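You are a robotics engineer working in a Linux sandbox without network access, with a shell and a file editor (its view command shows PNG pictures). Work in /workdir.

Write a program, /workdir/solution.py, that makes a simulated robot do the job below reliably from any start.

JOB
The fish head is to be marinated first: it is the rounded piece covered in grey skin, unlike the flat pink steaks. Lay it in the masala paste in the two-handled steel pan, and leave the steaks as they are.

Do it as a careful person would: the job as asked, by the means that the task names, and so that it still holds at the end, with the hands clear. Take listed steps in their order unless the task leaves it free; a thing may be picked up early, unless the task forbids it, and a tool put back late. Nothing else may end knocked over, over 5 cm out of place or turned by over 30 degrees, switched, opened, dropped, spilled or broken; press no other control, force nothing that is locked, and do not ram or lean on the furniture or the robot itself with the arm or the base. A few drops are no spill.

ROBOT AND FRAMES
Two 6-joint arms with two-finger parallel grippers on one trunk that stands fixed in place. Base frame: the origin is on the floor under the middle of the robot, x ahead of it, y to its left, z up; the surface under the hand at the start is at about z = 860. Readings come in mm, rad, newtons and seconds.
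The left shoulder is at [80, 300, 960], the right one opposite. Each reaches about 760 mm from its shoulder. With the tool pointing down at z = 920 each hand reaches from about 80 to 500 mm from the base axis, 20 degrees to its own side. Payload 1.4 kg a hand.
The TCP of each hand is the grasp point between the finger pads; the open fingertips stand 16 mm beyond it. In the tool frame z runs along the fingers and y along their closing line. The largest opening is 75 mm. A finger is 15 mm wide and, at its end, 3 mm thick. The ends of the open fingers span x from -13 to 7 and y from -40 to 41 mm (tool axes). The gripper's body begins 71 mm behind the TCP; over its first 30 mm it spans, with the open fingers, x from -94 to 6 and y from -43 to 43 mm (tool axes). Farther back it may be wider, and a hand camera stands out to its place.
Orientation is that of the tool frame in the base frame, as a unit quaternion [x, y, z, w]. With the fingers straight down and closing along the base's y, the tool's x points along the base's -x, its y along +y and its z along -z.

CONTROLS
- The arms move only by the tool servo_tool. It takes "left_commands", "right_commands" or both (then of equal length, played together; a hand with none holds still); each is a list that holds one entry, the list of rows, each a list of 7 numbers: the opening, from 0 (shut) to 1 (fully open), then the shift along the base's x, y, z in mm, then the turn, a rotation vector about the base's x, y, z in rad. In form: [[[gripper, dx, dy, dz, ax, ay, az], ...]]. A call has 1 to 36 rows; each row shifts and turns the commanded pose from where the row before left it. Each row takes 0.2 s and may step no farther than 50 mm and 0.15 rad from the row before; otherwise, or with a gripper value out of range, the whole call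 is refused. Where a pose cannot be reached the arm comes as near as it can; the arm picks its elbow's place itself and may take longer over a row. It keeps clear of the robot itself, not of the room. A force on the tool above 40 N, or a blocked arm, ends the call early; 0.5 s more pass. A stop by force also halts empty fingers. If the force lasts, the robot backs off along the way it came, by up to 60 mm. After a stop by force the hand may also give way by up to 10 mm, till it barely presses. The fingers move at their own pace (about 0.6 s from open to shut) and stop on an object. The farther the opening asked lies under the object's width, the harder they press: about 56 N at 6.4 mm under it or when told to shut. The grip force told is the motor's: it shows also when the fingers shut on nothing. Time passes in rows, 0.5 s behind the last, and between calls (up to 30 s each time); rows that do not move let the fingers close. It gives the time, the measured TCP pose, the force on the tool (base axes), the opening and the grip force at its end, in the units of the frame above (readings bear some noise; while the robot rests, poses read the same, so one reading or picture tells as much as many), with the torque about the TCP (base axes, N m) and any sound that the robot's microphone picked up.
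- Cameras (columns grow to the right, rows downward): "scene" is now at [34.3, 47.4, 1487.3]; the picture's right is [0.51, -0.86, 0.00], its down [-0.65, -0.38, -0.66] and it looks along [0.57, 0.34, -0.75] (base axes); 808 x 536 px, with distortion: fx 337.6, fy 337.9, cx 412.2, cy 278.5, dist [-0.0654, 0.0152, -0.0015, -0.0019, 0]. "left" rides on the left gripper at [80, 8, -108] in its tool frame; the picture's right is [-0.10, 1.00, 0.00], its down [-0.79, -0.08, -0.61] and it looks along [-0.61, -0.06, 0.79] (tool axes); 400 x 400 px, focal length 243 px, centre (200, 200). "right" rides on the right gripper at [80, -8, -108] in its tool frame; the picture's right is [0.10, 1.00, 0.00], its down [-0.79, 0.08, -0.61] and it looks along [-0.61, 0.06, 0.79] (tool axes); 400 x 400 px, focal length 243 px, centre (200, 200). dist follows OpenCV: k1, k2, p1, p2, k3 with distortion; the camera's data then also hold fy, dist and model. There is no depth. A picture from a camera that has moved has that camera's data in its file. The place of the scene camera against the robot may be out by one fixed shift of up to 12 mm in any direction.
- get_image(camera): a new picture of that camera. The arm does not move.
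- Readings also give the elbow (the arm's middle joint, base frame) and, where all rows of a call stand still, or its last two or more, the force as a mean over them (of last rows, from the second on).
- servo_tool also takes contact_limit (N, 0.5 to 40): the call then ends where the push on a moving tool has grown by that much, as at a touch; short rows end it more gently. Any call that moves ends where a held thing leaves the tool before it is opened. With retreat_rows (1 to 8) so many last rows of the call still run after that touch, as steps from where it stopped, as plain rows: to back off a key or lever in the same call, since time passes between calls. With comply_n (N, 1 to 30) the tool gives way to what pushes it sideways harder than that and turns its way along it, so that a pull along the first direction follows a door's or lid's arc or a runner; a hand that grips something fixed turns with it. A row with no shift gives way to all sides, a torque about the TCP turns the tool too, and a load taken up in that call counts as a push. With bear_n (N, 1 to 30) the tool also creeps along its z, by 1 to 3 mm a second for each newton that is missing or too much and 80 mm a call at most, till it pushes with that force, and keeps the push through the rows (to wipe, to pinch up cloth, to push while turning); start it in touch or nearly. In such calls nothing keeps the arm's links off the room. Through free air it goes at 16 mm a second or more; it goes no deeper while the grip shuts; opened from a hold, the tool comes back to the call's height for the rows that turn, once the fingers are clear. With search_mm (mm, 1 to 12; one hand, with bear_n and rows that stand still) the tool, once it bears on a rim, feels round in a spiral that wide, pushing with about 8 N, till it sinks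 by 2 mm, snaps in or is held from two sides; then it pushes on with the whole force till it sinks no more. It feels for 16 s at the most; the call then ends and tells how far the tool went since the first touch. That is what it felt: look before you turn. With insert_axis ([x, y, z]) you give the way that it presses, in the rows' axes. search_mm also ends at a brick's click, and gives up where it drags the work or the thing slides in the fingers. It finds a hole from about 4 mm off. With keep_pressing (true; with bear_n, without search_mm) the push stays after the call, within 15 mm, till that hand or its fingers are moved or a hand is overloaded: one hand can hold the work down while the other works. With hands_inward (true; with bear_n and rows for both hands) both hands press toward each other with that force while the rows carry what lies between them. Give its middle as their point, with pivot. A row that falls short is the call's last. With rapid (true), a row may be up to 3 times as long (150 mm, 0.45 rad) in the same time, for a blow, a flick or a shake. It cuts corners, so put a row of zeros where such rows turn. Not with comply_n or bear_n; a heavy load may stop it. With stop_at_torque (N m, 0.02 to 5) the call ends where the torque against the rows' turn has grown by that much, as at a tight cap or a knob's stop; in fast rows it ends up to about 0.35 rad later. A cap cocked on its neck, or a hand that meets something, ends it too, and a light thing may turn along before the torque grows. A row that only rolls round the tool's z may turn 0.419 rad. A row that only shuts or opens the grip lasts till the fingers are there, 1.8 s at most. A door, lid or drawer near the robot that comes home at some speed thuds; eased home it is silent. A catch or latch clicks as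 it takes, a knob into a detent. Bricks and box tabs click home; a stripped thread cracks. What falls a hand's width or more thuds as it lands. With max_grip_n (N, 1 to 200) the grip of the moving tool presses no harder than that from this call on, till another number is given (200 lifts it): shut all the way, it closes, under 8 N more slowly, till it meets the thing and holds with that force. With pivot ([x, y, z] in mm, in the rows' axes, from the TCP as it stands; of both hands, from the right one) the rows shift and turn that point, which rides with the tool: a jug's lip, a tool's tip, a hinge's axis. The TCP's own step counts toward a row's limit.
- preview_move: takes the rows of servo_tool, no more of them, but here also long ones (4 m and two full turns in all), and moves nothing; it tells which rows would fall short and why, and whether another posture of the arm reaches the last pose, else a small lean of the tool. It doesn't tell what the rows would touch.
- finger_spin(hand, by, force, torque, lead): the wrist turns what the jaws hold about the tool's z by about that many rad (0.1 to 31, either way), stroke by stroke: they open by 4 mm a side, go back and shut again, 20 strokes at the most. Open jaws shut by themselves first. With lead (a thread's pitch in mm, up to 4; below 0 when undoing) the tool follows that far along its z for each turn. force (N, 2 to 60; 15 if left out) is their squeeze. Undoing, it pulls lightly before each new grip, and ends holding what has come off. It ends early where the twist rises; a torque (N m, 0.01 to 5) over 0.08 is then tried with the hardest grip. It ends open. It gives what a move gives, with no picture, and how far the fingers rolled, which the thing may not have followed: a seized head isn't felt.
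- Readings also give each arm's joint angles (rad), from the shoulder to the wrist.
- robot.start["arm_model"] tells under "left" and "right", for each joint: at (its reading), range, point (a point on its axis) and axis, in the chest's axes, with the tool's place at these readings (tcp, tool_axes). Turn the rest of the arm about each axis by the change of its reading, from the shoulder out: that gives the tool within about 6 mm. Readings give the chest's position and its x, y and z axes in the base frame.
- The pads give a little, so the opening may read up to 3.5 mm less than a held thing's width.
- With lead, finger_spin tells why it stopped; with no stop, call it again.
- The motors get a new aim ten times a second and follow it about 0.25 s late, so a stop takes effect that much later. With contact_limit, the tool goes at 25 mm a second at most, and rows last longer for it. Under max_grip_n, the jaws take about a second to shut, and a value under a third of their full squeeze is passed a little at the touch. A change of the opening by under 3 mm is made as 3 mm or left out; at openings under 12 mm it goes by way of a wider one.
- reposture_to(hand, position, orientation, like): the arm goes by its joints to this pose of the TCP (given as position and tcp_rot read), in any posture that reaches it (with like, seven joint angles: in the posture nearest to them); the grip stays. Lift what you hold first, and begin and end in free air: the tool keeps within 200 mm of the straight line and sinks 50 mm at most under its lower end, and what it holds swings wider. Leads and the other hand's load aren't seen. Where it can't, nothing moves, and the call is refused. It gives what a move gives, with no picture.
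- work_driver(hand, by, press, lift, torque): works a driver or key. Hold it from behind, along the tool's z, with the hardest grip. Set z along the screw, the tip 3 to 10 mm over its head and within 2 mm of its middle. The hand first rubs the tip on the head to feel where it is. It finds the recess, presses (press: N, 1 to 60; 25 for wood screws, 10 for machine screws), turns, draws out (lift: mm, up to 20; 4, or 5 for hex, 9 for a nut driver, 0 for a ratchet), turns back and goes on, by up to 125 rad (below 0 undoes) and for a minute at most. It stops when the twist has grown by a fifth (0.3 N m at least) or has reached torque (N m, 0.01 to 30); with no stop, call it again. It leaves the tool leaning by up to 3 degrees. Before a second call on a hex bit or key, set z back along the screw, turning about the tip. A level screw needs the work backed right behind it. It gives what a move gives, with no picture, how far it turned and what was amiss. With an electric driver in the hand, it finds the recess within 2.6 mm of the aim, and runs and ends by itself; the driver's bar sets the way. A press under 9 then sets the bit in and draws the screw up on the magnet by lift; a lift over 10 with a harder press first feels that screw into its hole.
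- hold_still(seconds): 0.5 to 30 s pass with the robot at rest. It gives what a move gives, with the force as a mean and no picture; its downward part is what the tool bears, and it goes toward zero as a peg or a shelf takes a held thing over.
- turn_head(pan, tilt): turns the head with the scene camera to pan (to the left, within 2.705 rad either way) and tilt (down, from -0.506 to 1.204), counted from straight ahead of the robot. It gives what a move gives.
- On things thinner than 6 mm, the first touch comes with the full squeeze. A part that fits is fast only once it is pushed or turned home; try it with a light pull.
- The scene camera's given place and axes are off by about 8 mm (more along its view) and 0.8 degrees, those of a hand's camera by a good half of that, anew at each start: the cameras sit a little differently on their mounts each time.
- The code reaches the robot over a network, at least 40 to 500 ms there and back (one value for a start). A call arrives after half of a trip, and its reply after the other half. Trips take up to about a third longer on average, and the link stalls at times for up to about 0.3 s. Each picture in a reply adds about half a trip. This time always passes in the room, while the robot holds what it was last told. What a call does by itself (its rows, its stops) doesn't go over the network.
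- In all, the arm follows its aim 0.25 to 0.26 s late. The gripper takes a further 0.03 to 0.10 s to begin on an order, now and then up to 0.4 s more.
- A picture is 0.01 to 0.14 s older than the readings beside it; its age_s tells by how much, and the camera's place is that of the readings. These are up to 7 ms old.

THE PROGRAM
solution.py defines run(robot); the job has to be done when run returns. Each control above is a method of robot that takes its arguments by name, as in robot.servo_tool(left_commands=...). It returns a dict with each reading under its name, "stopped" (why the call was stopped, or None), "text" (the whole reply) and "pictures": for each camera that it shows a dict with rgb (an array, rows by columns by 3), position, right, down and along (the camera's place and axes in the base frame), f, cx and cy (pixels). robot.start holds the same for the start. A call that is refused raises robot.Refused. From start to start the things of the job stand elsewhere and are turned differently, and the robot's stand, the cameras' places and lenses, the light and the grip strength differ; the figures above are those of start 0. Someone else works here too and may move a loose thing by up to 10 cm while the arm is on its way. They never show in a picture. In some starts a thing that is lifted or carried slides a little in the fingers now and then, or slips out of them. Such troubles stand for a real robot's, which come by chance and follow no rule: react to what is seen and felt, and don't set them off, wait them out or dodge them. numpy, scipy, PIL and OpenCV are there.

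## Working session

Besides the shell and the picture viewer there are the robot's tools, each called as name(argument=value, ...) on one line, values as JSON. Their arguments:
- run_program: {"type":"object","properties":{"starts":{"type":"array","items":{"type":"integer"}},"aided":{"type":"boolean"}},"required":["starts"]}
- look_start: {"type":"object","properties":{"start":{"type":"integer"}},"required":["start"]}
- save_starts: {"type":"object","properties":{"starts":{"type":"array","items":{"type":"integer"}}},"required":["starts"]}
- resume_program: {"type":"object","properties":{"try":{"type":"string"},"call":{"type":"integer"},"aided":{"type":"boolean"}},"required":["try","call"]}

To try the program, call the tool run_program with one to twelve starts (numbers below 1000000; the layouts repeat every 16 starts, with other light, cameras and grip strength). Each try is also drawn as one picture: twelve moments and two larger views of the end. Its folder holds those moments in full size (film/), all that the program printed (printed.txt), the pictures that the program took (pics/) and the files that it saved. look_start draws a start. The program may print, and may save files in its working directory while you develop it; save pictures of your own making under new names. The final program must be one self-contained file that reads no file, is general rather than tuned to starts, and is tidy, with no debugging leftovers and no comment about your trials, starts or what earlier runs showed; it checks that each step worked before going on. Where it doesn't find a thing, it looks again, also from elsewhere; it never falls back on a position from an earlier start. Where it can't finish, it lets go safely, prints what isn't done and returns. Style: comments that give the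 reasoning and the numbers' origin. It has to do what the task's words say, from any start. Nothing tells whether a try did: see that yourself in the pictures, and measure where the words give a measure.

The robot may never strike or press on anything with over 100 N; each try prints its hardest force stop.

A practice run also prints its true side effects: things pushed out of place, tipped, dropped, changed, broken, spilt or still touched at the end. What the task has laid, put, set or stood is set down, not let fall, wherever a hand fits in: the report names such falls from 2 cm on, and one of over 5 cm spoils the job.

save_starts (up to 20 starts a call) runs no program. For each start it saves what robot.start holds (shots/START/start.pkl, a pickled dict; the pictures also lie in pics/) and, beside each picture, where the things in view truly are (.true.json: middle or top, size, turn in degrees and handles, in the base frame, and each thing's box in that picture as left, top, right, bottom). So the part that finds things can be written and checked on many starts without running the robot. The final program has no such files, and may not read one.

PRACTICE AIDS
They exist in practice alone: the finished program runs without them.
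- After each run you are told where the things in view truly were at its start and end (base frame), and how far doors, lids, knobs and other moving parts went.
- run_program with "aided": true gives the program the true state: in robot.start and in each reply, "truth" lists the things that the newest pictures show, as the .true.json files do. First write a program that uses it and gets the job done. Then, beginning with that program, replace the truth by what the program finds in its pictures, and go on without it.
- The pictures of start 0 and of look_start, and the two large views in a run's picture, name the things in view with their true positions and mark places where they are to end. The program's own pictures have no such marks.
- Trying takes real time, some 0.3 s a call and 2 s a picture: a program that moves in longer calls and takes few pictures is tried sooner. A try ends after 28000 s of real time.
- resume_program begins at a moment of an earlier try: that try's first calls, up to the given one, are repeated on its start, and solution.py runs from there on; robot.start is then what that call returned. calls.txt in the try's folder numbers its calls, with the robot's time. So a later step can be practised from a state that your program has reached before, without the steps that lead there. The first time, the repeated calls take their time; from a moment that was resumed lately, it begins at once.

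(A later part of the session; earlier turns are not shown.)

View /workdir/view/s0.png

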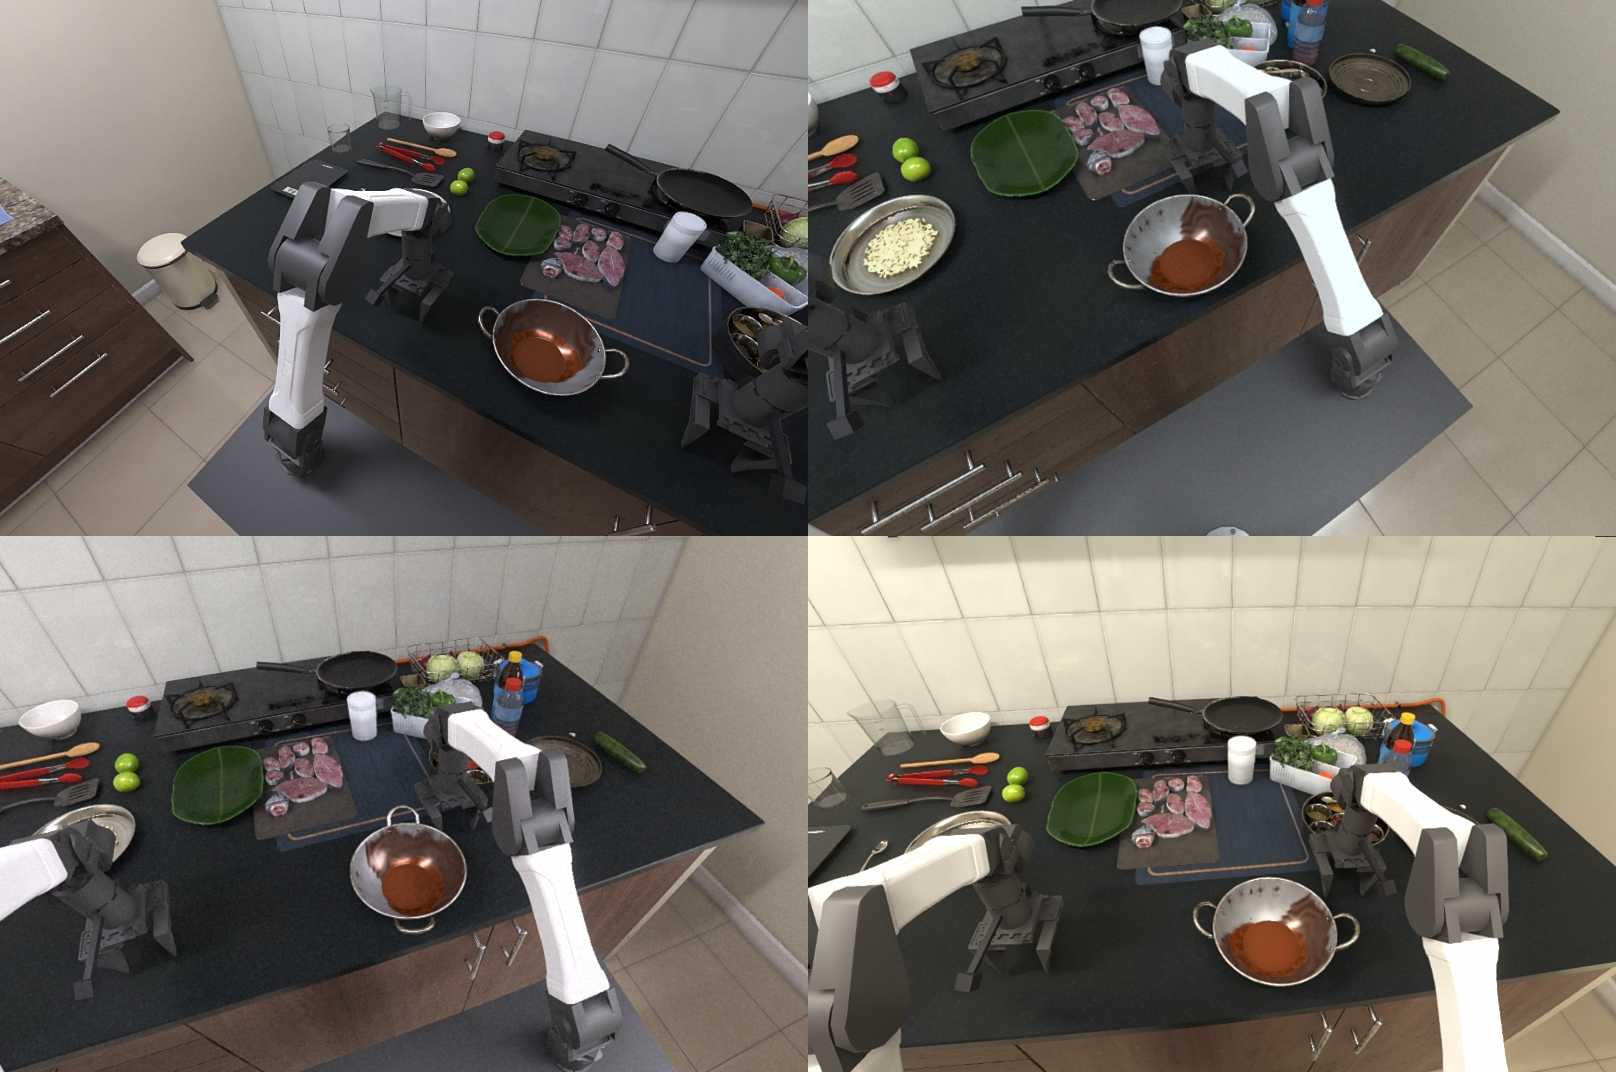

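View /workdir/view/s1.png

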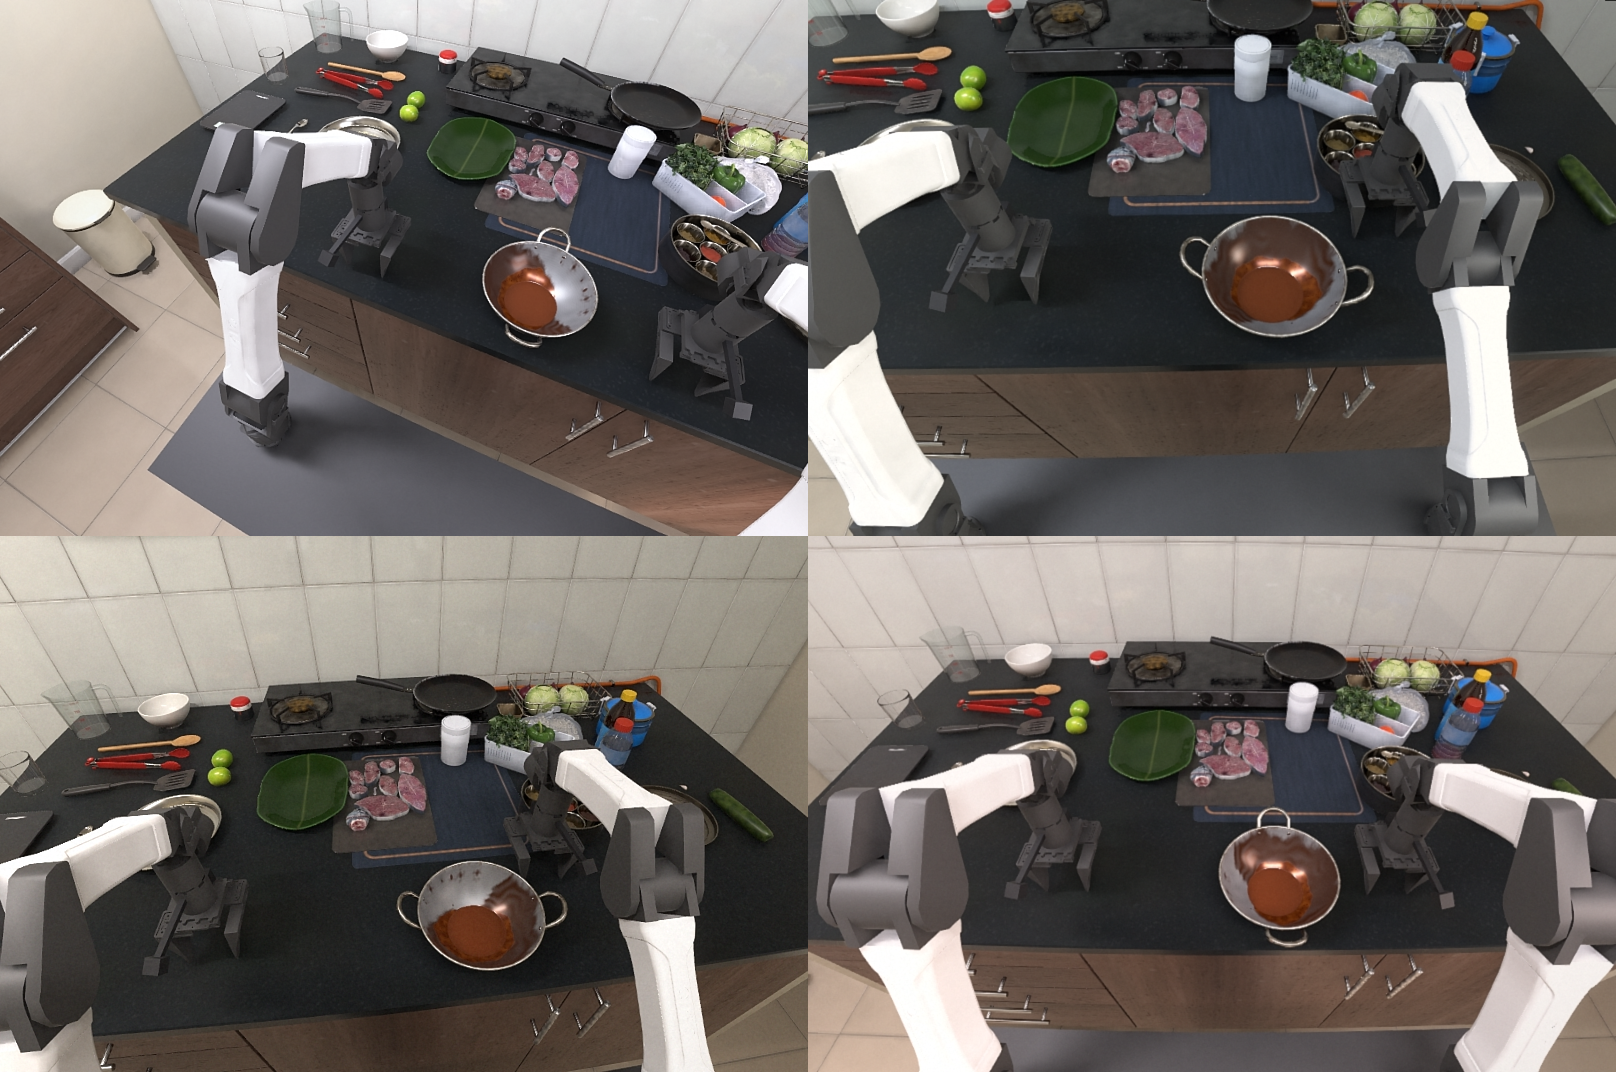

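```bash
cd /workdir; cat > dev/z.py <<'E'
import pickle,json,numpy as np,cv2
from PIL import Image
ims=[]
for i in range(16):
    s=pickle.load(open(f'shots/{i}/start.pkl','rb'))
    T={t['name']:t for t in json.load(open(f'shots/{i}/pics/000_scene.true.json'))['things']}
    b=T['fish head']['box']; cx=(b[0]+b[2])//2; cy=(b[1]+b[3])//2
    im=s['pictures']['scene']['rgb'][cy-75:cy+35,cx-30:cx+90]
    ims.append(cv2.resize(im,None,fx=3.3,fy=3.3,interpolation=cv2.INTER_CUBIC))
Image.fromarray(np.vstack([np.hstack(ims[4*k:4*k+4]) for k in range(4)])).save('view/z.png')
E
python3 dev/z.py; python3 - <<'E'
import json,glob
T={}
for i in [0,2,6,7,8,9,10,11,12,14,15,1]:
  for f in glob.glob(f'/workdir/shots/{i}/pics/*.true.json'):
    for t in json.load(open(f))['things']:
        T.setdefault(t['name'],(i,t))
for k,v in T.items(): print(v[0],k,{a:b for a,b in v[1].items() if a not in('name','box')})
E
```

```text
0 fish head {'centre': [707.0, 55.0, 877.0], 'corners': [[741.0, 64.0, 872.0], [696.0, 82.0, 879.0], [683.0, 47.0, 868.0], [719.0, 32.0, 878.0]], 'top_z': 895.0}
0 kadai {'top': [440.0, 8.0, 864.0], 'size': [72.0, 72.0], 'yaw': -176.0}
0 cumin cup {'centre': [613.0, -399.0, 885.0], 'size': [60.0, 60.0, 40.0], 'yaw': -90.0, 'tilt': 1, 'foot_top_z': [865.0, 905.0]}
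0 mustard cup {'centre': [652.0, -351.0, 885.0], 'size': [60.0, 60.0, 40.0], 'yaw': -90.0, 'tilt': 1, 'foot_top_z': [865.0, 906.0]}
0 garam masala cup {'centre': [635.0, -458.0, 885.0], 'size': [60.0, 60.0, 40.0], 'yaw': -90.0, 'tilt': 1, 'foot_top_z': [864.0, 905.0]}
0 kadai pan {'centre': [440.0, 8.0, 907.0], 'size': [207.0, 282.0, 93.0], 'yaw': -176.0, 'tilt': 0, 'foot_top_z': [860.0, 953.0]}
0 round spice box {'centre': [674.0, -409.0, 890.0], 'size': [196.0, 196.0, 58.0], 'yaw': -90.0, 'tilt': 1, 'foot_top_z': [860.0, 920.0]}
0 coriander cup {'centre': [713.0, -361.0, 885.0], 'size': [60.0, 60.0, 40.0], 'yaw': -90.0, 'tilt': 1, 'foot_top_z': [865.0, 906.0]}
0 top counter unit drawer {'centre': [521.0, 585.0, 736.0], 'handles': [[276.0, 585.0, 754.0]], 'moves': 'slides', 'axis': [-1.0, 0.0, 0.0], 'now': 0.0, 'shut_open': [0.0, 475.0]}
0 turmeric cup {'centre': [735.0, -419.0, 885.0], 'size': [60.0, 60.0, 40.0], 'yaw': -90.0, 'tilt': 1, 'foot_top_z': [864.0, 905.0]}
0 spice spoon {'centre': [737.0, -431.0, 907.0], 'size': [108.0, 22.0, 7.0], 'yaw': -110.0, 'tilt': 2, 'foot_top_z': [902.0, 912.0]}
0 semolina plate {'centre': [715.0, 480.0, 873.0], 'size': [230.0, 230.0, 26.0], 'yaw': -90.0, 'tilt': 0, 'foot_top_z': [860.0, 886.0]}
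0 bag of flour {'centre': [511.0, 134.0, 568.0], 'size': [121.0, 81.0, 188.0], 'yaw': -90.0, 'tilt': 0, 'foot_top_z': [474.0, 662.0]}
0 blue work mat {'centre': [784.0, -133.0, 861.0], 'size': [410.0, 420.0, 2.0], 'yaw': -90.0, 'tilt': 0, 'foot_top_z': [860.0, 861.0]}
0 second counter unit drawer {'centre': [521.0, 585.0, 591.0], 'handles': [[276.0, 585.0, 609.0]], 'moves': 'slides', 'axis': [-1.0, 0.0, 0.0], 'now': 0.0, 'shut_open': [0.0, 475.0]}
0 green leaf platter {'centre': [822.0, 186.0, 874.0], 'size': [216.0, 286.0, 26.0], 'yaw': -90.0, 'tilt': 0, 'foot_top_z': [860.0, 888.0]}
2 chilli cup {'centre': [674.0, -409.0, 885.0], 'size': [60.0, 60.0, 40.0], 'yaw': -90.0, 'tilt': 1, 'foot_top_z': [865.0, 905.0]}
2 black pepper cup {'centre': [696.0, -467.0, 884.0], 'size': [60.0, 60.0, 40.0], 'yaw': -90.0, 'tilt': 1, 'foot_top_z': [864.0, 905.0]}
2 large fish steak {'centre': [789.0, -75.0, 872.0], 'corners': [[840.0, -89.0, 874.0], [848.0, -51.0, 868.0], [727.0, -75.0, 868.0], [727.0, -100.0, 868.0]], 'top_z': 881.0}
2 spice box lid {'centre': [626.0, -651.0, 874.0], 'size': [206.0, 206.0, 27.0], 'yaw': -90.0, 'tilt': 0, 'foot_top_z': [860.0, 887.0]}
1 steel chopping board {'centre': [787.0, -200.0, 862.0], 'size': [228.0, 335.0, 2.0], 'yaw': -90.0, 'tilt': 0, 'foot_top_z': [861.0, 863.0]}
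1 medium fish steak {'centre': [822.0, -220.0, 871.0], 'corners': [[860.0, -218.0, 868.0], [853.0, -201.0, 868.0], [782.0, -227.0, 872.0], [789.0, -237.0, 868.0]], 'top_z': 880.0}
1 scrap of fish skin {'centre': [812.0, -186.0, 865.0], 'corners': [[828.0, -187.0, 865.0], [798.0, -182.0, 864.0], [798.0, -186.0, 866.0], [826.0, -190.0, 866.0]], 'top_z': 867.0}
1 small fish steak {'centre': [806.0, -145.0, 873.0], 'corners': [[830.0, -143.0, 873.0], [814.0, -123.0, 869.0], [788.0, -142.0, 869.0], [803.0, -168.0, 870.0]], 'top_z': 883.0}
1 teaspoon {'centre': [690.0, 485.0, 867.0], 'size': [140.0, 29.0, 14.0], 'yaw': -5.0, 'tilt': 0, 'foot_top_z': [860.0, 874.0], 'handles': [[671.0, 487.0, 867.0]]}
```

View /workdir/view/z.png

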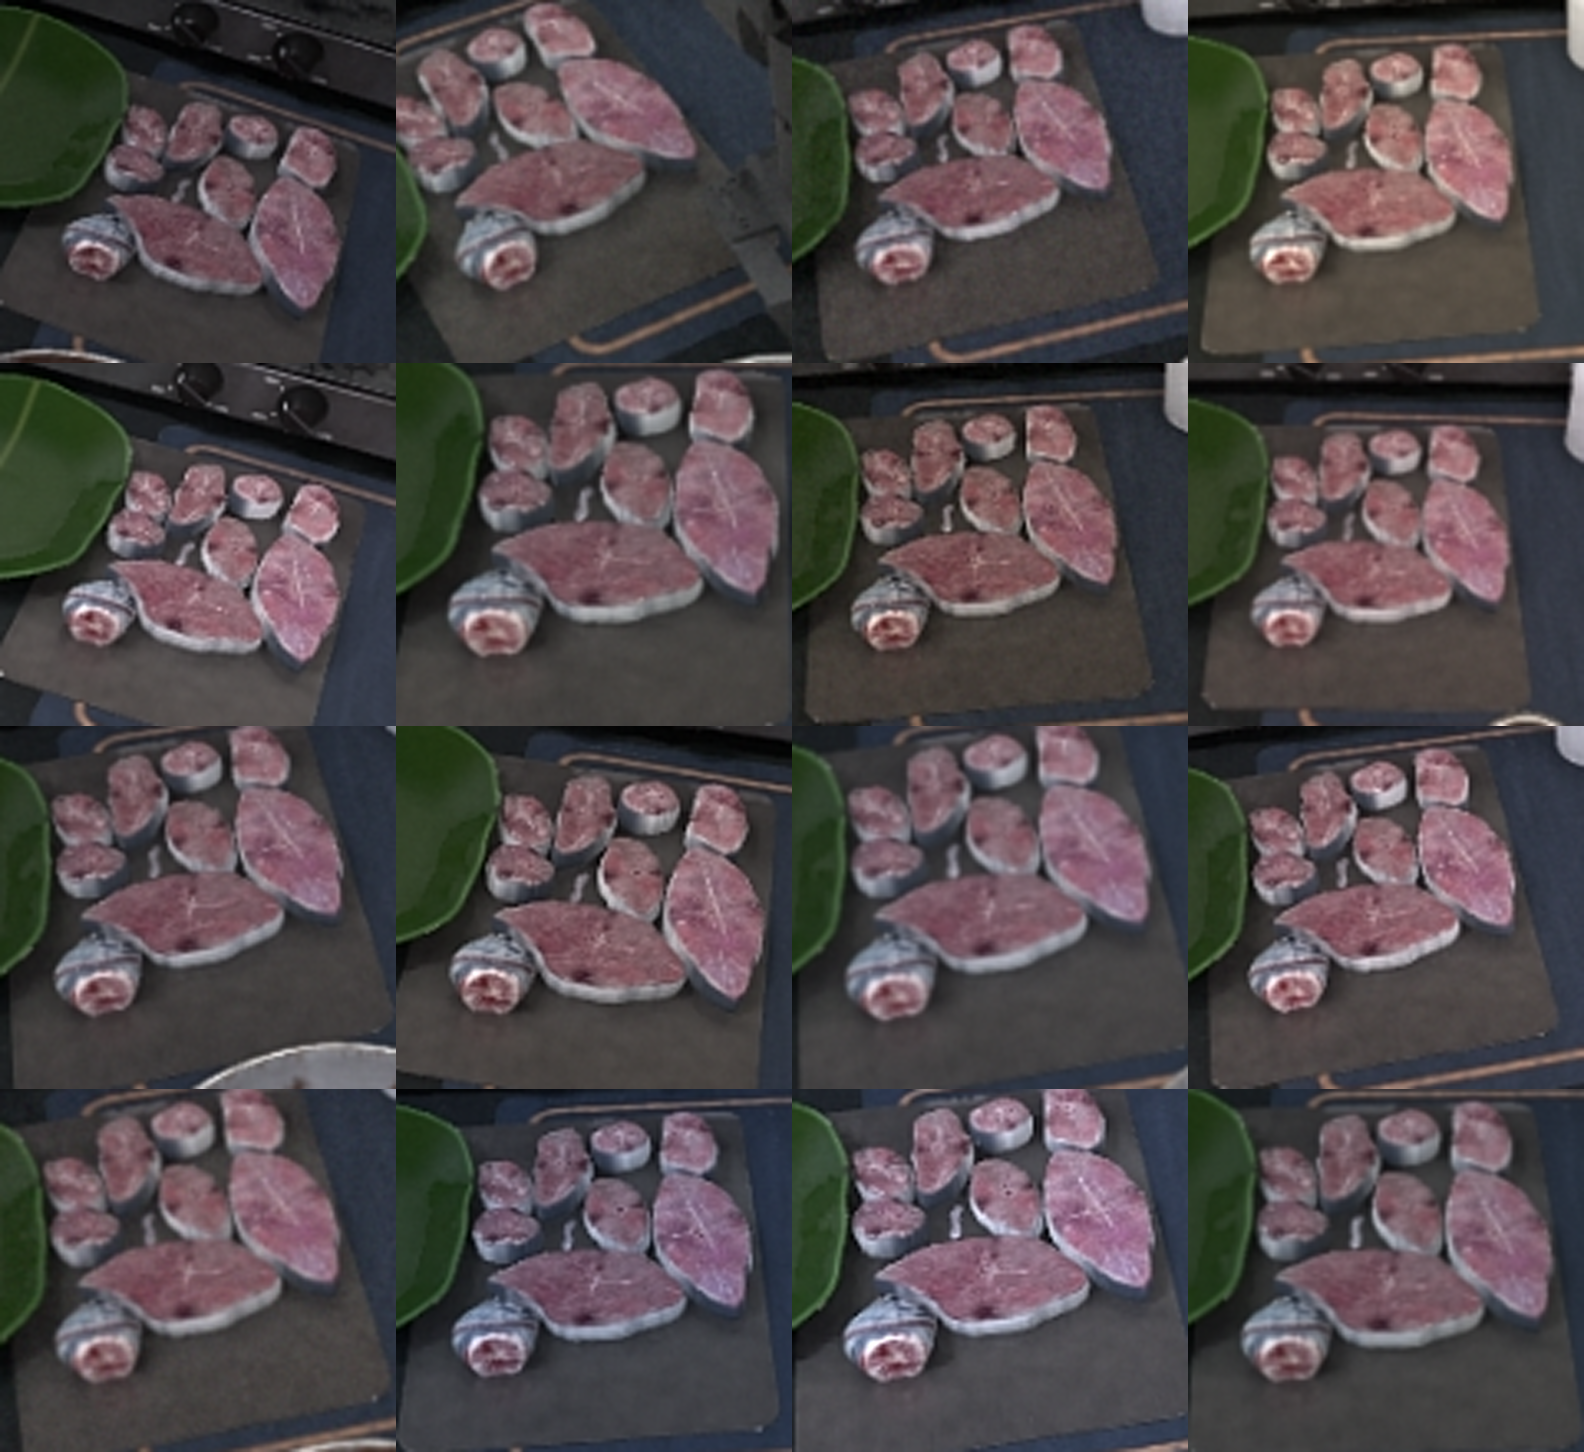

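```bash
cd /workdir; cat > dev/kin.py <<'E'
import numpy as np
from scipy.spatial.transform import Rotation as Rot
def rv(v): return Rot.from_rotvec(v).as_matrix()
def fk(m,q,chest=np.array([0,0,960.])):
    R=np.eye(3); t=np.zeros(3); pts=[]
    for a,p,d in zip(m['axis'],m['point'],np.array(q)-m['at']):
        p=np.array(p); pts.append(R@p+t+chest)
        Ri=rv(np.array(a)*d)
        t=t+R@(p-Ri@p); R=R@Ri
    return R@np.array(m['tcp'])+t+chest, R@np.array(m['tool_axes']).T, np.array(pts)
E
cat > dev/reach.py <<'E'
import pickle,numpy as np
from kin import *
from scipy.optimize import minimize
s=pickle.load(open('../shots/0/start.pkl','rb')); m=s['arm_model']['left']
lo,hi=np.array(m['range']).T
print(fk(m,m['at'])[1])
# farthest radial reach with TCP at height z, camera centre above zc and closing line tilt below lim
for zc in (875,885):
  for lim in (0,10,20,30,40,50):
    best=None
    for k in range(6):
        rng=np.random.default_rng(k)
        def Q(x): return np.array([0,x[0],0,x[1],x[2],x[3],x[4]])
        def f(x):
            p,R,_=fk(m,Q(x)); return -np.hypot(p[0]-60,p[1]-300)/100
        def c(x):
            p,R,_=fk(m,Q(x)); cam=p+R@[80,8,-108]
            sl=np.sin(np.radians(lim))+1e-3
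            return np.array([(880-p[2])/100,(p[2]-878)/100,(cam[2]-zc)/100,sl-R[2,1],sl+R[2,1]])
        idx=[1,3,4,5,6]
        x0=np.array([1.2,.4,.5,1.57,0])+rng.normal(size=5)*[.2,.1,.3,.4,.8]
        r=minimize(f,x0,constraints={'type':'ineq','fun':c},bounds=list(zip(lo[idx],hi[idx])),method='SLSQP')
        if r.success and (best is None or r.fun<best.fun): best=r
    p,R,_=fk(m,Q(best.x))
    print(zc,lim,round(-best.fun*100-20),best.x.round(2),'tilt',np.degrees(np.arccos(-R[2,2])).round(),R[:,2].round(2))
E
cd dev; python3 reach.py
```

```text
[[-0.9999  0.0098  0.0043]
 [ 0.0098  0.9999  0.0058]
 [-0.0043  0.0058 -1.    ]]
875 0 681 [ 1.39  0.24  0.54  1.57 -0.  ] tilt 56.0 [ 0.83 -0.   -0.56]
875 10 687 [ 1.4   0.24  0.51  1.52 -0.25] tilt 57.0 [ 0.84 -0.05 -0.55]
875 20 697 [ 1.42  0.24  0.45  1.47 -0.47] tilt 59.0 [ 0.85 -0.1  -0.51]
875 30 711 [ 1.45  0.24  0.37  1.43 -0.67] tilt 63.0 [ 0.88 -0.14 -0.46]
875 40 726 [ 1.49  0.24  0.25  1.39 -0.85] tilt 67.0 [ 0.9  -0.18 -0.39]
875 50 740 [ 1.53  0.24  0.12  1.36 -1.01] tilt 72.0 [ 0.93 -0.21 -0.31]
885 0 666 [ 1.37  0.24  0.64  1.57 -0.  ] tilt 51.0 [ 0.78 -0.   -0.62]
885 10 672 [ 1.38  0.24  0.61  1.52 -0.26] tilt 53.0 [ 0.79 -0.06 -0.61]
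885 20 684 [ 1.39  0.24  0.55  1.47 -0.5 ] tilt 55.0 [ 0.81 -0.1  -0.57]
885 30 699 [ 1.42  0.24  0.46  1.43 -0.72] tilt 59.0 [ 0.84 -0.14 -0.52]
885 40 717 [ 1.46  0.24  0.35  1.39 -0.9 ] tilt 63.0 [ 0.87 -0.18 -0.45]
885 50 738 [ 1.57  0.24  0.22  1.69 -2.06] tilt 64.0 [ 0.89  0.12 -0.44]
```

```bash
cd /workdir; cat > solution.py <<'E'
import numpy as np, pickle
from scipy.spatial.transform import Rotation as Rot
def rv(v): return Rot.from_rotvec(v).as_matrix()
DOWN=np.array([[-1.,0,0],[0,1,0],[0,0,-1]])
def ori(az,tilt,roll=0): return rv([0,0,az])@rv([0,-np.radians(tilt),0])@DOWN@rv([0,0,np.radians(roll)])
def pose(r,h): return np.array(r[h+'_position']),Rot.from_quat(r[h+'_tcp_rot']).as_matrix()
def rows(p0,R0,p1,R1,g,step=40,astep=.12):
    d=np.array(p1)-p0; w=Rot.from_matrix(R1@R0.T).as_rotvec()
    n=int(max(1,np.ceil(np.linalg.norm(d)/step),np.ceil(np.linalg.norm(w)/astep)))
    return [[g,*map(float,d/n),*map(float,w/n)]]*n
def run(robot):
    r=robot.start; h='left'
    cp,cR=pose(r,h)
    log=[]
    def go(p,R,g=1,**k):
        nonlocal cp,cR,r
        rw=rows(cp,cR,p,R,g)
        print('PREVIEW',robot.preview_move(**{h+'_commands':[rw]}))
        r=robot.servo_tool(**{h+'_commands':[rw]},**k)
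        cp,cR=np.array(p,float),R
        mp,mR=pose(r,h)
        print('cmd',cp.round(1),'err',(mp-cp).round(1),np.degrees(Rot.from_matrix(mR@cR.T).as_rotvec()).round(1),r['stopped'],r[h+'_ft_force'],r[h+'_joint angles'],r['t'],list(r['pictures']))
        log.append(r)
    r0=robot.turn_head(pan=0.15,tilt=0.9); print(r0['text'],list(r0['pictures']))
    go(cp+[0,0,120],cR)
    print(r['text'])
    az=np.arctan2(55-300,707-60)
    e=np.array([np.cos(az),np.sin(az),0])
    H=np.array([707,55,877.])
    go(H-150*e+[0,0,130],ori(az,40))
    log.append(robot.get_image(camera='scene'));log.append(robot.get_image(camera='left'))
    go(H-80*e+[0,0,80],ori(az,50))
    log.append(robot.get_image(camera='scene'));log.append(robot.get_image(camera='left'))
    go(H-60*e+[0,0,50],ori(az,50))
    log.append(robot.get_image(camera='scene'));log.append(robot.get_image(camera='left'))
    go(H-10*e+[0,0,60],ori(az,55))
    log.append(robot.get_image(camera='scene'));log.append(robot.get_image(camera='left'))
    print(log[-1]['text'])
    pickle.dump(log,open('log.pkl','wb'))
E
```

```text
(no output)
```

run_program(starts=[0], aided=true)

```text
start 0: the program ran to its end; ended at 11 s after 19 calls; force stops 0; side effects: none; picture: runs/002_start0/film.png
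truly, at the start (base frame, mm): fish head middle [707.0, 55.0, 877.0]; kadai top [440.0, 8.0, 864.0], turned -176.0 degrees; cumin cup middle [613.0, -399.0, 885.0], turned -90.0 degrees; mustard cup middle [652.0, -351.0, 885.0], turned -90.0 degrees; garam masala cup middle [635.0, -458.0, 885.0], turned -90.0 degrees; kadai pan middle [440.0, 8.0, 907.0], turned -176.0 degrees; round spice box middle [674.0, -409.0, 890.0], turned -90.0 degrees; coriander cup middle [713.0, -361.0, 885.0], turned -90.0 degrees; top counter unit drawer middle [521.0, 585.0, 736.0], slid to 0.0 (shut 0.0, open 475.0); turmeric cup middle [735.0, -419.0, 885.0], turned -90.0 degrees; spice spoon middle [737.0, -431.0, 907.0], turned -110.0 degrees; semolina plate middle [715.0, 480.0, 873.0], turned -90.0 degrees; bag of flour middle [511.0, 134.0, 568.0], turned -90.0 degrees; blue work mat middle [784.0, -133.0, 861.0], turned -90.0 degrees; second counter unit drawer middle [521.0, 585.0, 591.0], slid to 0.0 (shut 0.0, open 475.0); green leaf platter middle [822.0, 186.0, 874.0], turned -90.0 degrees
truly, at the end (base frame, mm): fish head middle [707.0, 55.0, 877.0]; kadai top [440.0, 8.0, 864.0], turned -176.0 degrees; large fish steak middle [748.0, -3.0, 871.0]; small fish steak middle [806.0, 55.0, 873.0]; steel chopping board middle [787.0, 0.0, 862.0], turned -90.0 degrees; medium fish steak middle [822.0, -20.0, 871.0]; small fish steak middle [863.0, 59.0, 871.0]; large fish steak middle [789.0, -75.0, 872.0]; green leaf platter middle [822.0, 186.0, 874.0], turned -90.0 degrees; medium fish steak middle [875.0, 22.0, 873.0]; blue work mat middle [784.0, -133.0, 861.0], turned -90.0 degrees; small fish steak middle [901.0, -24.0, 873.0]; small fish steak middle [897.0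, -73.0, 872.0]; mustard cup middle [652.0, -351.0, 885.0], turned -90.0 degrees; kadai pan middle [440.0, 8.0, 907.0], turned -176.0 degrees; garam masala cup middle [635.0, -458.0, 885.0], turned -90.0 degrees
truly, parts that move: top counter unit drawer slides from 0 (shut) to 475 (open) mm: 0 at the start, 0 to 0 on the way, 0 at the end; second counter unit drawer slides from 0 (shut) to 475 (open) mm: 0 at the start, 0 to 0 on the way, 0 at the end
76.0}, {'name': 'large fish steak', 'centre': [748.0, -3.0, 871.0], 'corners': [[781.0, -11.0, 872.0], [756.0, 62.0, 871.0], [704.0, -11.0, 872.0], [730.0, -61.0, 872.0]], 'top_z': 880.0}, {'name': 'small fish steak', 'centre': [806.0, 55.0, 873.0], 'corners': [[830.0, 57.0, 873.0], [814.0, 77.0, 869.0], [788.0, 58.0, 869.0], [803.0, 32.0, 870.0]], 'top_z': 883.0}, {'name': 'steel chopping board', 'centre': [787.0, 0.0, 862.0], 'size': [228.0, 335.0, 2.0], 'yaw': -90.0, 'tilt': 0, 'foot_top_z': [861.0, 863.0]}, {'name': 'medium fish steak', 'centre': [822.0, -20.0, 871.0], 'corners': [[860.0, -18.0, 868.0], [853.0, -1.0, 868.0], [782.0, -27.0, 872.0], [789.0, -37.0, 868.0]], 'top_z': 880.0}, {'name': 'green leaf platter', 'centre': [822.0, 186.0, 874.0], 'size': [216.0, 286.0, 26.0], 'yaw': -90.0, 'tilt': 0, 'foot_top_z': [860.0, 888.0]}, {'name': 'large fish steak', 'centre': [789.0, -75.0, 872.0], 'corners': [[840.0, -89.0, 874.0], [848.0, -51.0, 868.0], [727.0, -75.0, 868.0], [727.0, -100.0, 868.0]], 'top_z': 881.0}, {'name': 'small fish steak', 'centre': [863.0, 59.0, 871.0], 'corners': [[886.0, 56.0, 866.0], [883.0, 77.0, 868.0], [836.0, 59.0, 868.0], [837.0, 43.0, 866.0]], 'top_z': 880.0}, {'name': 'kadai pan', 'centre': [440.0, 8.0, 907.0], 'size': [207.0, 282.0, 93.0], 'yaw': -176.0, 'tilt': 0, 'foot_top_z': [860.0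, 953.0]}, {'name': 'medium fish steak', 'centre': [875.0, 22.0, 873.0], 'corners': [[918.0, 11.0, 874.0], [912.0, 31.0, 869.0], [830.0, 31.0, 869.0], [835.0, 18.0, 869.0]], 'top_z': 883.0}, {'name': 'mustard cup', 'centre': [652.0, -351.0, 885.0], 'size': [60.0, 60.0, 40.0], 'yaw': -90.0, 'tilt': 1, 'foot_top_z': [865.0, 906.0]}, {'name': 'blue work mat', 'centre': [784.0, -133.0, 861.0], 'size': [410.0, 420.0, 2.0], 'yaw': -90.0, 'tilt': 0, 'foot_top_z': [860.0, 861.0]}, {'name': 'small fish steak', 'centre': [901.0, -24.0, 873.0], 'corners': [[920.0, -28.0, 869.0], [900.0, -2.0, 873.0], [883.0, -14.0, 874.0], [894.0, -42.0, 873.0]], 'top_z': 884.0}, {'name': 'garam masala cup', 'centre': [635.0, -458.0, 885.0], 'size': [60.0, 60.0, 40.0], 'yaw': -90.0, 'tilt': 1, 'foot_top_z': [864.0, 905.0]}, {'name': 'small fish steak', 'centre': [897.0, -73.0, 872.0], 'corners': [[925.0, -57.0, 868.0], [874.0, -53.0, 873.0], [855.0, -79.0, 873.0], [925.0, -79.0, 873.0]], 'top_z': 882.0}], 'pictures': {}}
cmd [697.6  58.5 937. ] err [ 3.2 -1.5 14.1] [-0.5 -1.6  0.2] None [-10.0, 4.3, -0.6] [0.363, 1.162, 0.0, 0.429, 0.56, 1.574, 0.002] 10.2 []
taken
```

```bash
cd /workdir; ls -R runs/002_start0 | head -40; cut -c1-700 runs/002_start0/printed.txt; cat runs/002_start0/calls.txt | cut -c1-200
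```

```text
runs/002_start0:
calls.txt
film
film.png
log.pkl
pics
printed.txt
solution.py

runs/002_start0/film:
00_0s.png
01_5s.png
02_5s.png
03_5s.png
04_5s.png
05_7s.png
06_7s.png
07_9s.png
08_9s.png
09_10s.png
10_10s.png
11_11s.png

runs/002_start0/pics:
000_left.json
000_left.png
000_right.json
000_right.png
000_scene.json
000_scene.png
007_scene.json
007_scene.png
008_left.json
008_left.png
011_scene.json
011_scene.png
012_left.json
012_left.png
015_scene.json
015_scene.png
t: 1.5
left_position: [397.7, 299.3, 886.3]
left_tcp_rot: [0.005, 1.0, 0.003, 0.003]
left_ft_force: [0.5, -0.4, -0.1]
left_torque: [-0.01, 0.01, 0.02]
left_finger_gap: 75.0
left_grip_force: 0.0
left_joint angles: [0.005, 0.464, 0.0, 1.625, 1.047, 1.576, -0.005]
left_elbow: [197.8, 299.1, 1195.9]
right_position: [399.7, -301.1, 886.0]
right_tcp_rot: [0.0, 1.0, 0.004, 0.006]
right_ft_force: [-0.2, 0.2, 0.7]
right_torque: [-0.01, -0.01, 0.02]
right_finger_gap: 75.0
right_grip_force: 0.1
right_joint angles: [-0.007, 0.464, 0.0, 1.625, 1.04, 1.564, -0.007]
right_elbow: [198.0, -301.0, 1196.1]
chest position: [-0.0, 0.0, 960.2]
chest axes: [[1.0, 0.0, 0.0], [0.0, 1.0, 0.0], [0.0, 0.0, 1.0]]
head pan, tilt: [0.15, 0.902] []
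PREVIEW {'stopped': None, 'text': 'every row is in reach', 'every row is in reach': '', 'truth': [{'name': 'fish head', 'centre': [707.0, 55.0, 877.0], 'corners': [[741.0, 64.0, 872.0], [696.0, 82.0, 879.0], [683.0, 47.0, 868.0], [719.0, 32.0, 878.0]], 'top_z': 895.0}, {'name': 'kadai', 'top': [440.0, 8.0, 864.0], 'size': [72.0, 72.0], 'yaw': -176.0}, {'name': 'cumin cup', 'centre': [613.0, -399.0, 885.0], 'size': [60.0, 60.0, 40.0], 'yaw': -90.0, 'tilt': 1, 'foot_top_z': [865.0, 905.0]}, {'name': 'mustard cup', 'centre': [652.0, -351.0, 885.0], 'size': [60.0, 60.0, 40.0], 'yaw': -90.0, 'tilt': 1, 'foot_top_z': [865.0, 906.0]}, {'name': 'garam masala cup', 'centre': [635.0, -458.0, 885.0], '
cmd [ 397.7  299.5 1006.3] err [ 0.2 -0.5 -1.6] [0.  0.1 0. ] None [-6.1, -0.3, -3.6] [0.007, 0.445, 0.0, 1.18, 1.515, 1.576, -0.005] 2.9 []
t: 2.9
left_position: [397.9, 299.0, 1004.7]
left_tcp_rot: [0.005, 1.0, 0.003, 0.001]
left_ft_force: [-6.1, -0.3, -3.6]
left_torque: [-0.01, -0.06, -0.01]
left_finger_gap: 75.0
left_grip_force: 0.0
left_joint angles: [0.007, 0.445, 0.0, 1.18, 1.515, 1.576, -0.005]
left_elbow: [194.0, 299.0, 1198.0]
right_position: [399.7, -301.1, 886.0]
right_tcp_rot: [0.0, 1.0, 0.004, 0.006]
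right_ft_force: [0.0, -0.5, -0.2]
right_torque: [-0.03, 0.05, -0.02]
right_finger_gap: 75.0
right_grip_force: 0.0
right_joint angles: [-0.007, 0.464, 0.0, 1.625, 1.04, 1.564, -0.007]
right_elbow: [198.0, -301.0, 1196.1]
left joints allow a turn about the tool's z of: [2.094, -2.094]
chest position: [-0.0, 0.0, 960.2]
chest axes: [[1.0, 0.0, 0.0], [0.0, 1.0, 0.0], [0.0, 0.0, 1.0]]
head pan, tilt: [0.15, 0.902]
PREVIEW {'stopped': None, 'text': 'every row is in reach', 'every row is in reach': '', 'truth': [{'name': 'fish head', 'centre': [707.0, 55.0, 877.0], 'corners': [[741.0, 64.0, 872.0], [696.0, 82.0, 879.0], [683.0, 47.0, 868.0], [719.0, 32.0, 878.0]], 'top_z': 895.0}, {'name': 'kadai', 'top': [440.0, 8.0, 864.0], 'size': [72.0, 72.0], 'yaw': -176.0}, {'name': 'cumin cup', 'centre': [613.0, -399.0, 885.0], 'size': [60.0, 60.0, 40.0], 'yaw': -90.0, 'tilt': 1, 'foot_top_z': [865.0, 905.0]}, {'name': 'mustard cup', 'centre': [652.0, -351.0, 885.0], 'size': [60.0, 60.0, 40.0], 'yaw': -90.0, 'tilt': 1, 'foot_top_z': [865.0, 906.0]}, {'name': 'garam masala cup', 'centre': [635.0, -458.0, 885.0], '
cmd [ 566.7  108.1 1007. ] err [-3.9  1.   3.3] [-0.   0.2  0.4] None [-10.5, 4.6, -4.2] [0.363, 0.602, 0.0, 1.028, 0.817, 1.573, 0.005] 5.1 []
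PREVIEW {'stopped': None, 'text': 'every row is in reach', 'every row is in reach': '', 'truth': [{'name': 'fish head', 'centre': [707.0, 55.0, 877.0], 'corners': [[741.0, 64.0, 872.0], [696.0, 82.0, 879.0], [683.0, 47.0, 868.0], [719.0, 32.0, 878.0]], 'top_z': 895.0}, {'name': 'kadai', 'top': [440.0, 8.0, 864.0], 'size': [72.0, 72.0], 'yaw': -176.0}, {'name': 'kadai pan', 'centre': [440.0, 8.0, 907.0], 'size': [207.0, 282.0, 93.0], 'yaw': -176.0, 'tilt': 0, 'foot_top_z': [860.0, 953.0]}, {'name': 'large fish steak', 'centre': [748.0, -3.0, 871.0], 'corners': [[781.0, -11.0, 872.0], [756.0, 62.0, 871.0], [704.0, -11.0, 872.0], [730.0, -61.0, 872.0]], 'top_z': 880.0}, {'name': 'mustard cup', 
cmd [632.2  83.3 957. ] err [-3.6  1.6  0.9] [0.3 0.7 0.2] None [-10.5, 4.2, -2.2] [0.361, 0.761, 0.0, 1.063, 0.457, 1.574, 0.002] 7.0 []
PREVIEW {'stopped': None, 'text': 'every row is in reach', 'every row is in reach': '', 'truth': [{'name': 'fish head', 'centre': [707.0, 55.0, 877.0], 'corners': [[741.0, 64.0, 872.0], [696.0, 82.0, 879.0], [683.0, 47.0, 868.0], [719.0, 32.0, 878.0]], 'top_z': 895.0}, {'name': 'kadai', 'top': [440.0, 8.0, 864.0], 'size': [72.0, 72.0], 'yaw': -176.0}, {'name': 'large fish steak', 'centre': [748.0, -3.0, 871.0], 'corners': [[781.0, -11.0, 872.0], [756.0, 62.0, 871.0], [704.0, -11.0, 872.0], [730.0, -61.0, 872.0]], 'top_z': 880.0}, {'name': 'small fish steak', 'centre': [806.0, 55.0, 873.0], 'corners': [[830.0, 57.0, 873.0], [814.0, 77.0, 869.0], [788.0, 58.0, 869.0], [803.0, 32.0, 870.0]], 't
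cmd [650.9  76.2 927. ] err [-2.1  3.   4.3] [0.2 0.3 0.3] None [-14.9, 5.3, -2.2] [0.36, 0.874, 0.0, 0.974, 0.429, 1.574, 0.002] 8.5 []
PREVIEW {'stopped': None, 'text': 'every row is in reach', 'every row is in reach': '', 'truth': [{'name': 'fish head', 'centre': [707.0, 55.0, 877.0], 'corners': [[741.0, 64.0, 872.0], [696.0, 82.0, 879.0], [683.0, 47.0, 868.0], [719.0, 32.0, 878.0]], 'top_z': 895.0}, {'name': 'kadai', 'top': [440.0, 8.0, 864.0], 'size': [72.0, 72.0], 'yaw': -176.0}, {'name': 'large fish steak', 'centre': [748.0, -3.0, 871.0], 'corners': [[781.0, -11.0, 872.0], [756.0, 62.0, 871.0], [704.0, -11.0, 872.0], [730.0, -61.0, 872.0]], 'top_z': 880.0}, {'name': 'small fish steak', 'centre': [806.0, 55.0, 873.0], 'corners': [[830.0, 57.0, 873.0], [814.0, 77.0, 869.0], [788.0, 58.0, 869.0], [803.0, 32.0, 870.0]], 't
cmd [697.6  58.5 937. ] err [ 3.2 -1.5 14.1] [-0.5 -1.6  0.2] None [-10.0, 4.3, -0.6] [0.363, 1.162, 0.0, 0.429, 0.56, 1.574, 0.002] 10.2 []
taken
1 1.5 s turn_head
2 1.6 s preview_move
3 2.9 s servo_tool
4 3.0 s preview_move
5 5.1 s servo_tool
6 5.2 s get_image
7 5.5 s get_image
8 5.8 s preview_move
9 7.0 s servo_tool
10 7.2 s get_image
11 7.4 s get_image
12 7.7 s preview_move
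13 8.5 s servo_tool
14 8.7 s get_image
15 8.9 s get_image
16 9.1 s preview_move
17 10.2 s servo_tool
18 10.3 s get_image
19 10.6 s get_image
```

View /workdir/runs/002_start0/film.png

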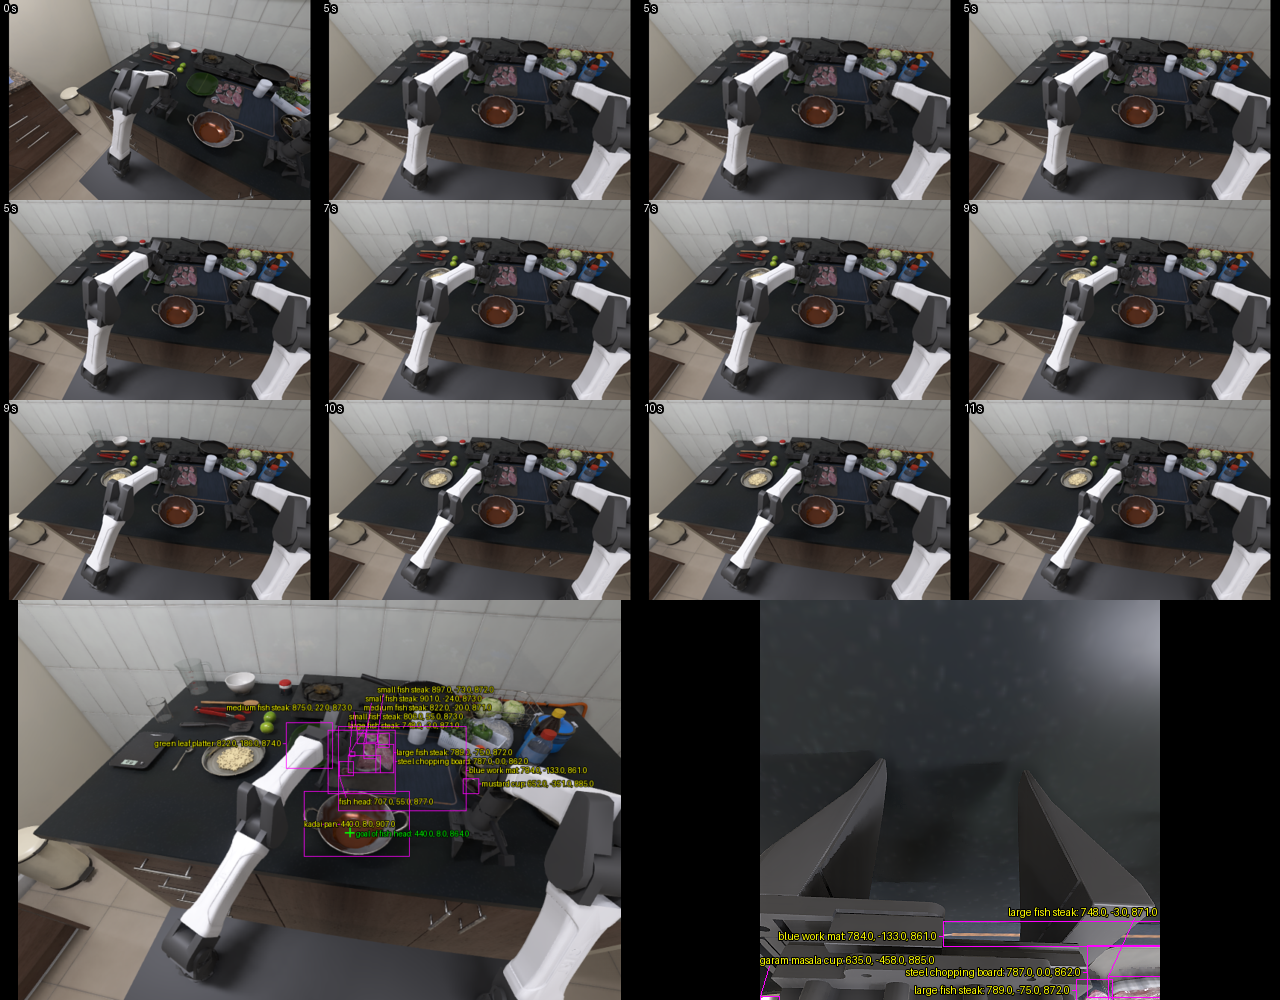

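```bash
cd /workdir; cat > dev/m.py <<'E'
import sys,glob,numpy as np,cv2
d=sys.argv[1]
sc=[cv2.imread(f) for f in sorted(glob.glob(d+'/pics/*scene.png'))[1:]]
ha=[cv2.imread(f) for f in sorted(glob.glob(d+'/pics/*left.png'))[1:]]
a=np.hstack([cv2.resize((255*(s[110:260,340:490]/255.)**.6).astype(np.uint8),(400,400),interpolation=cv2.INTER_CUBIC) for s in sc])
cv2.imwrite('view/m.png',np.vstack([a,np.hstack([h[::-1,::-1] for h in ha])]))
E
python3 dev/m.py runs/002_start0
```

```text
(no output)
```

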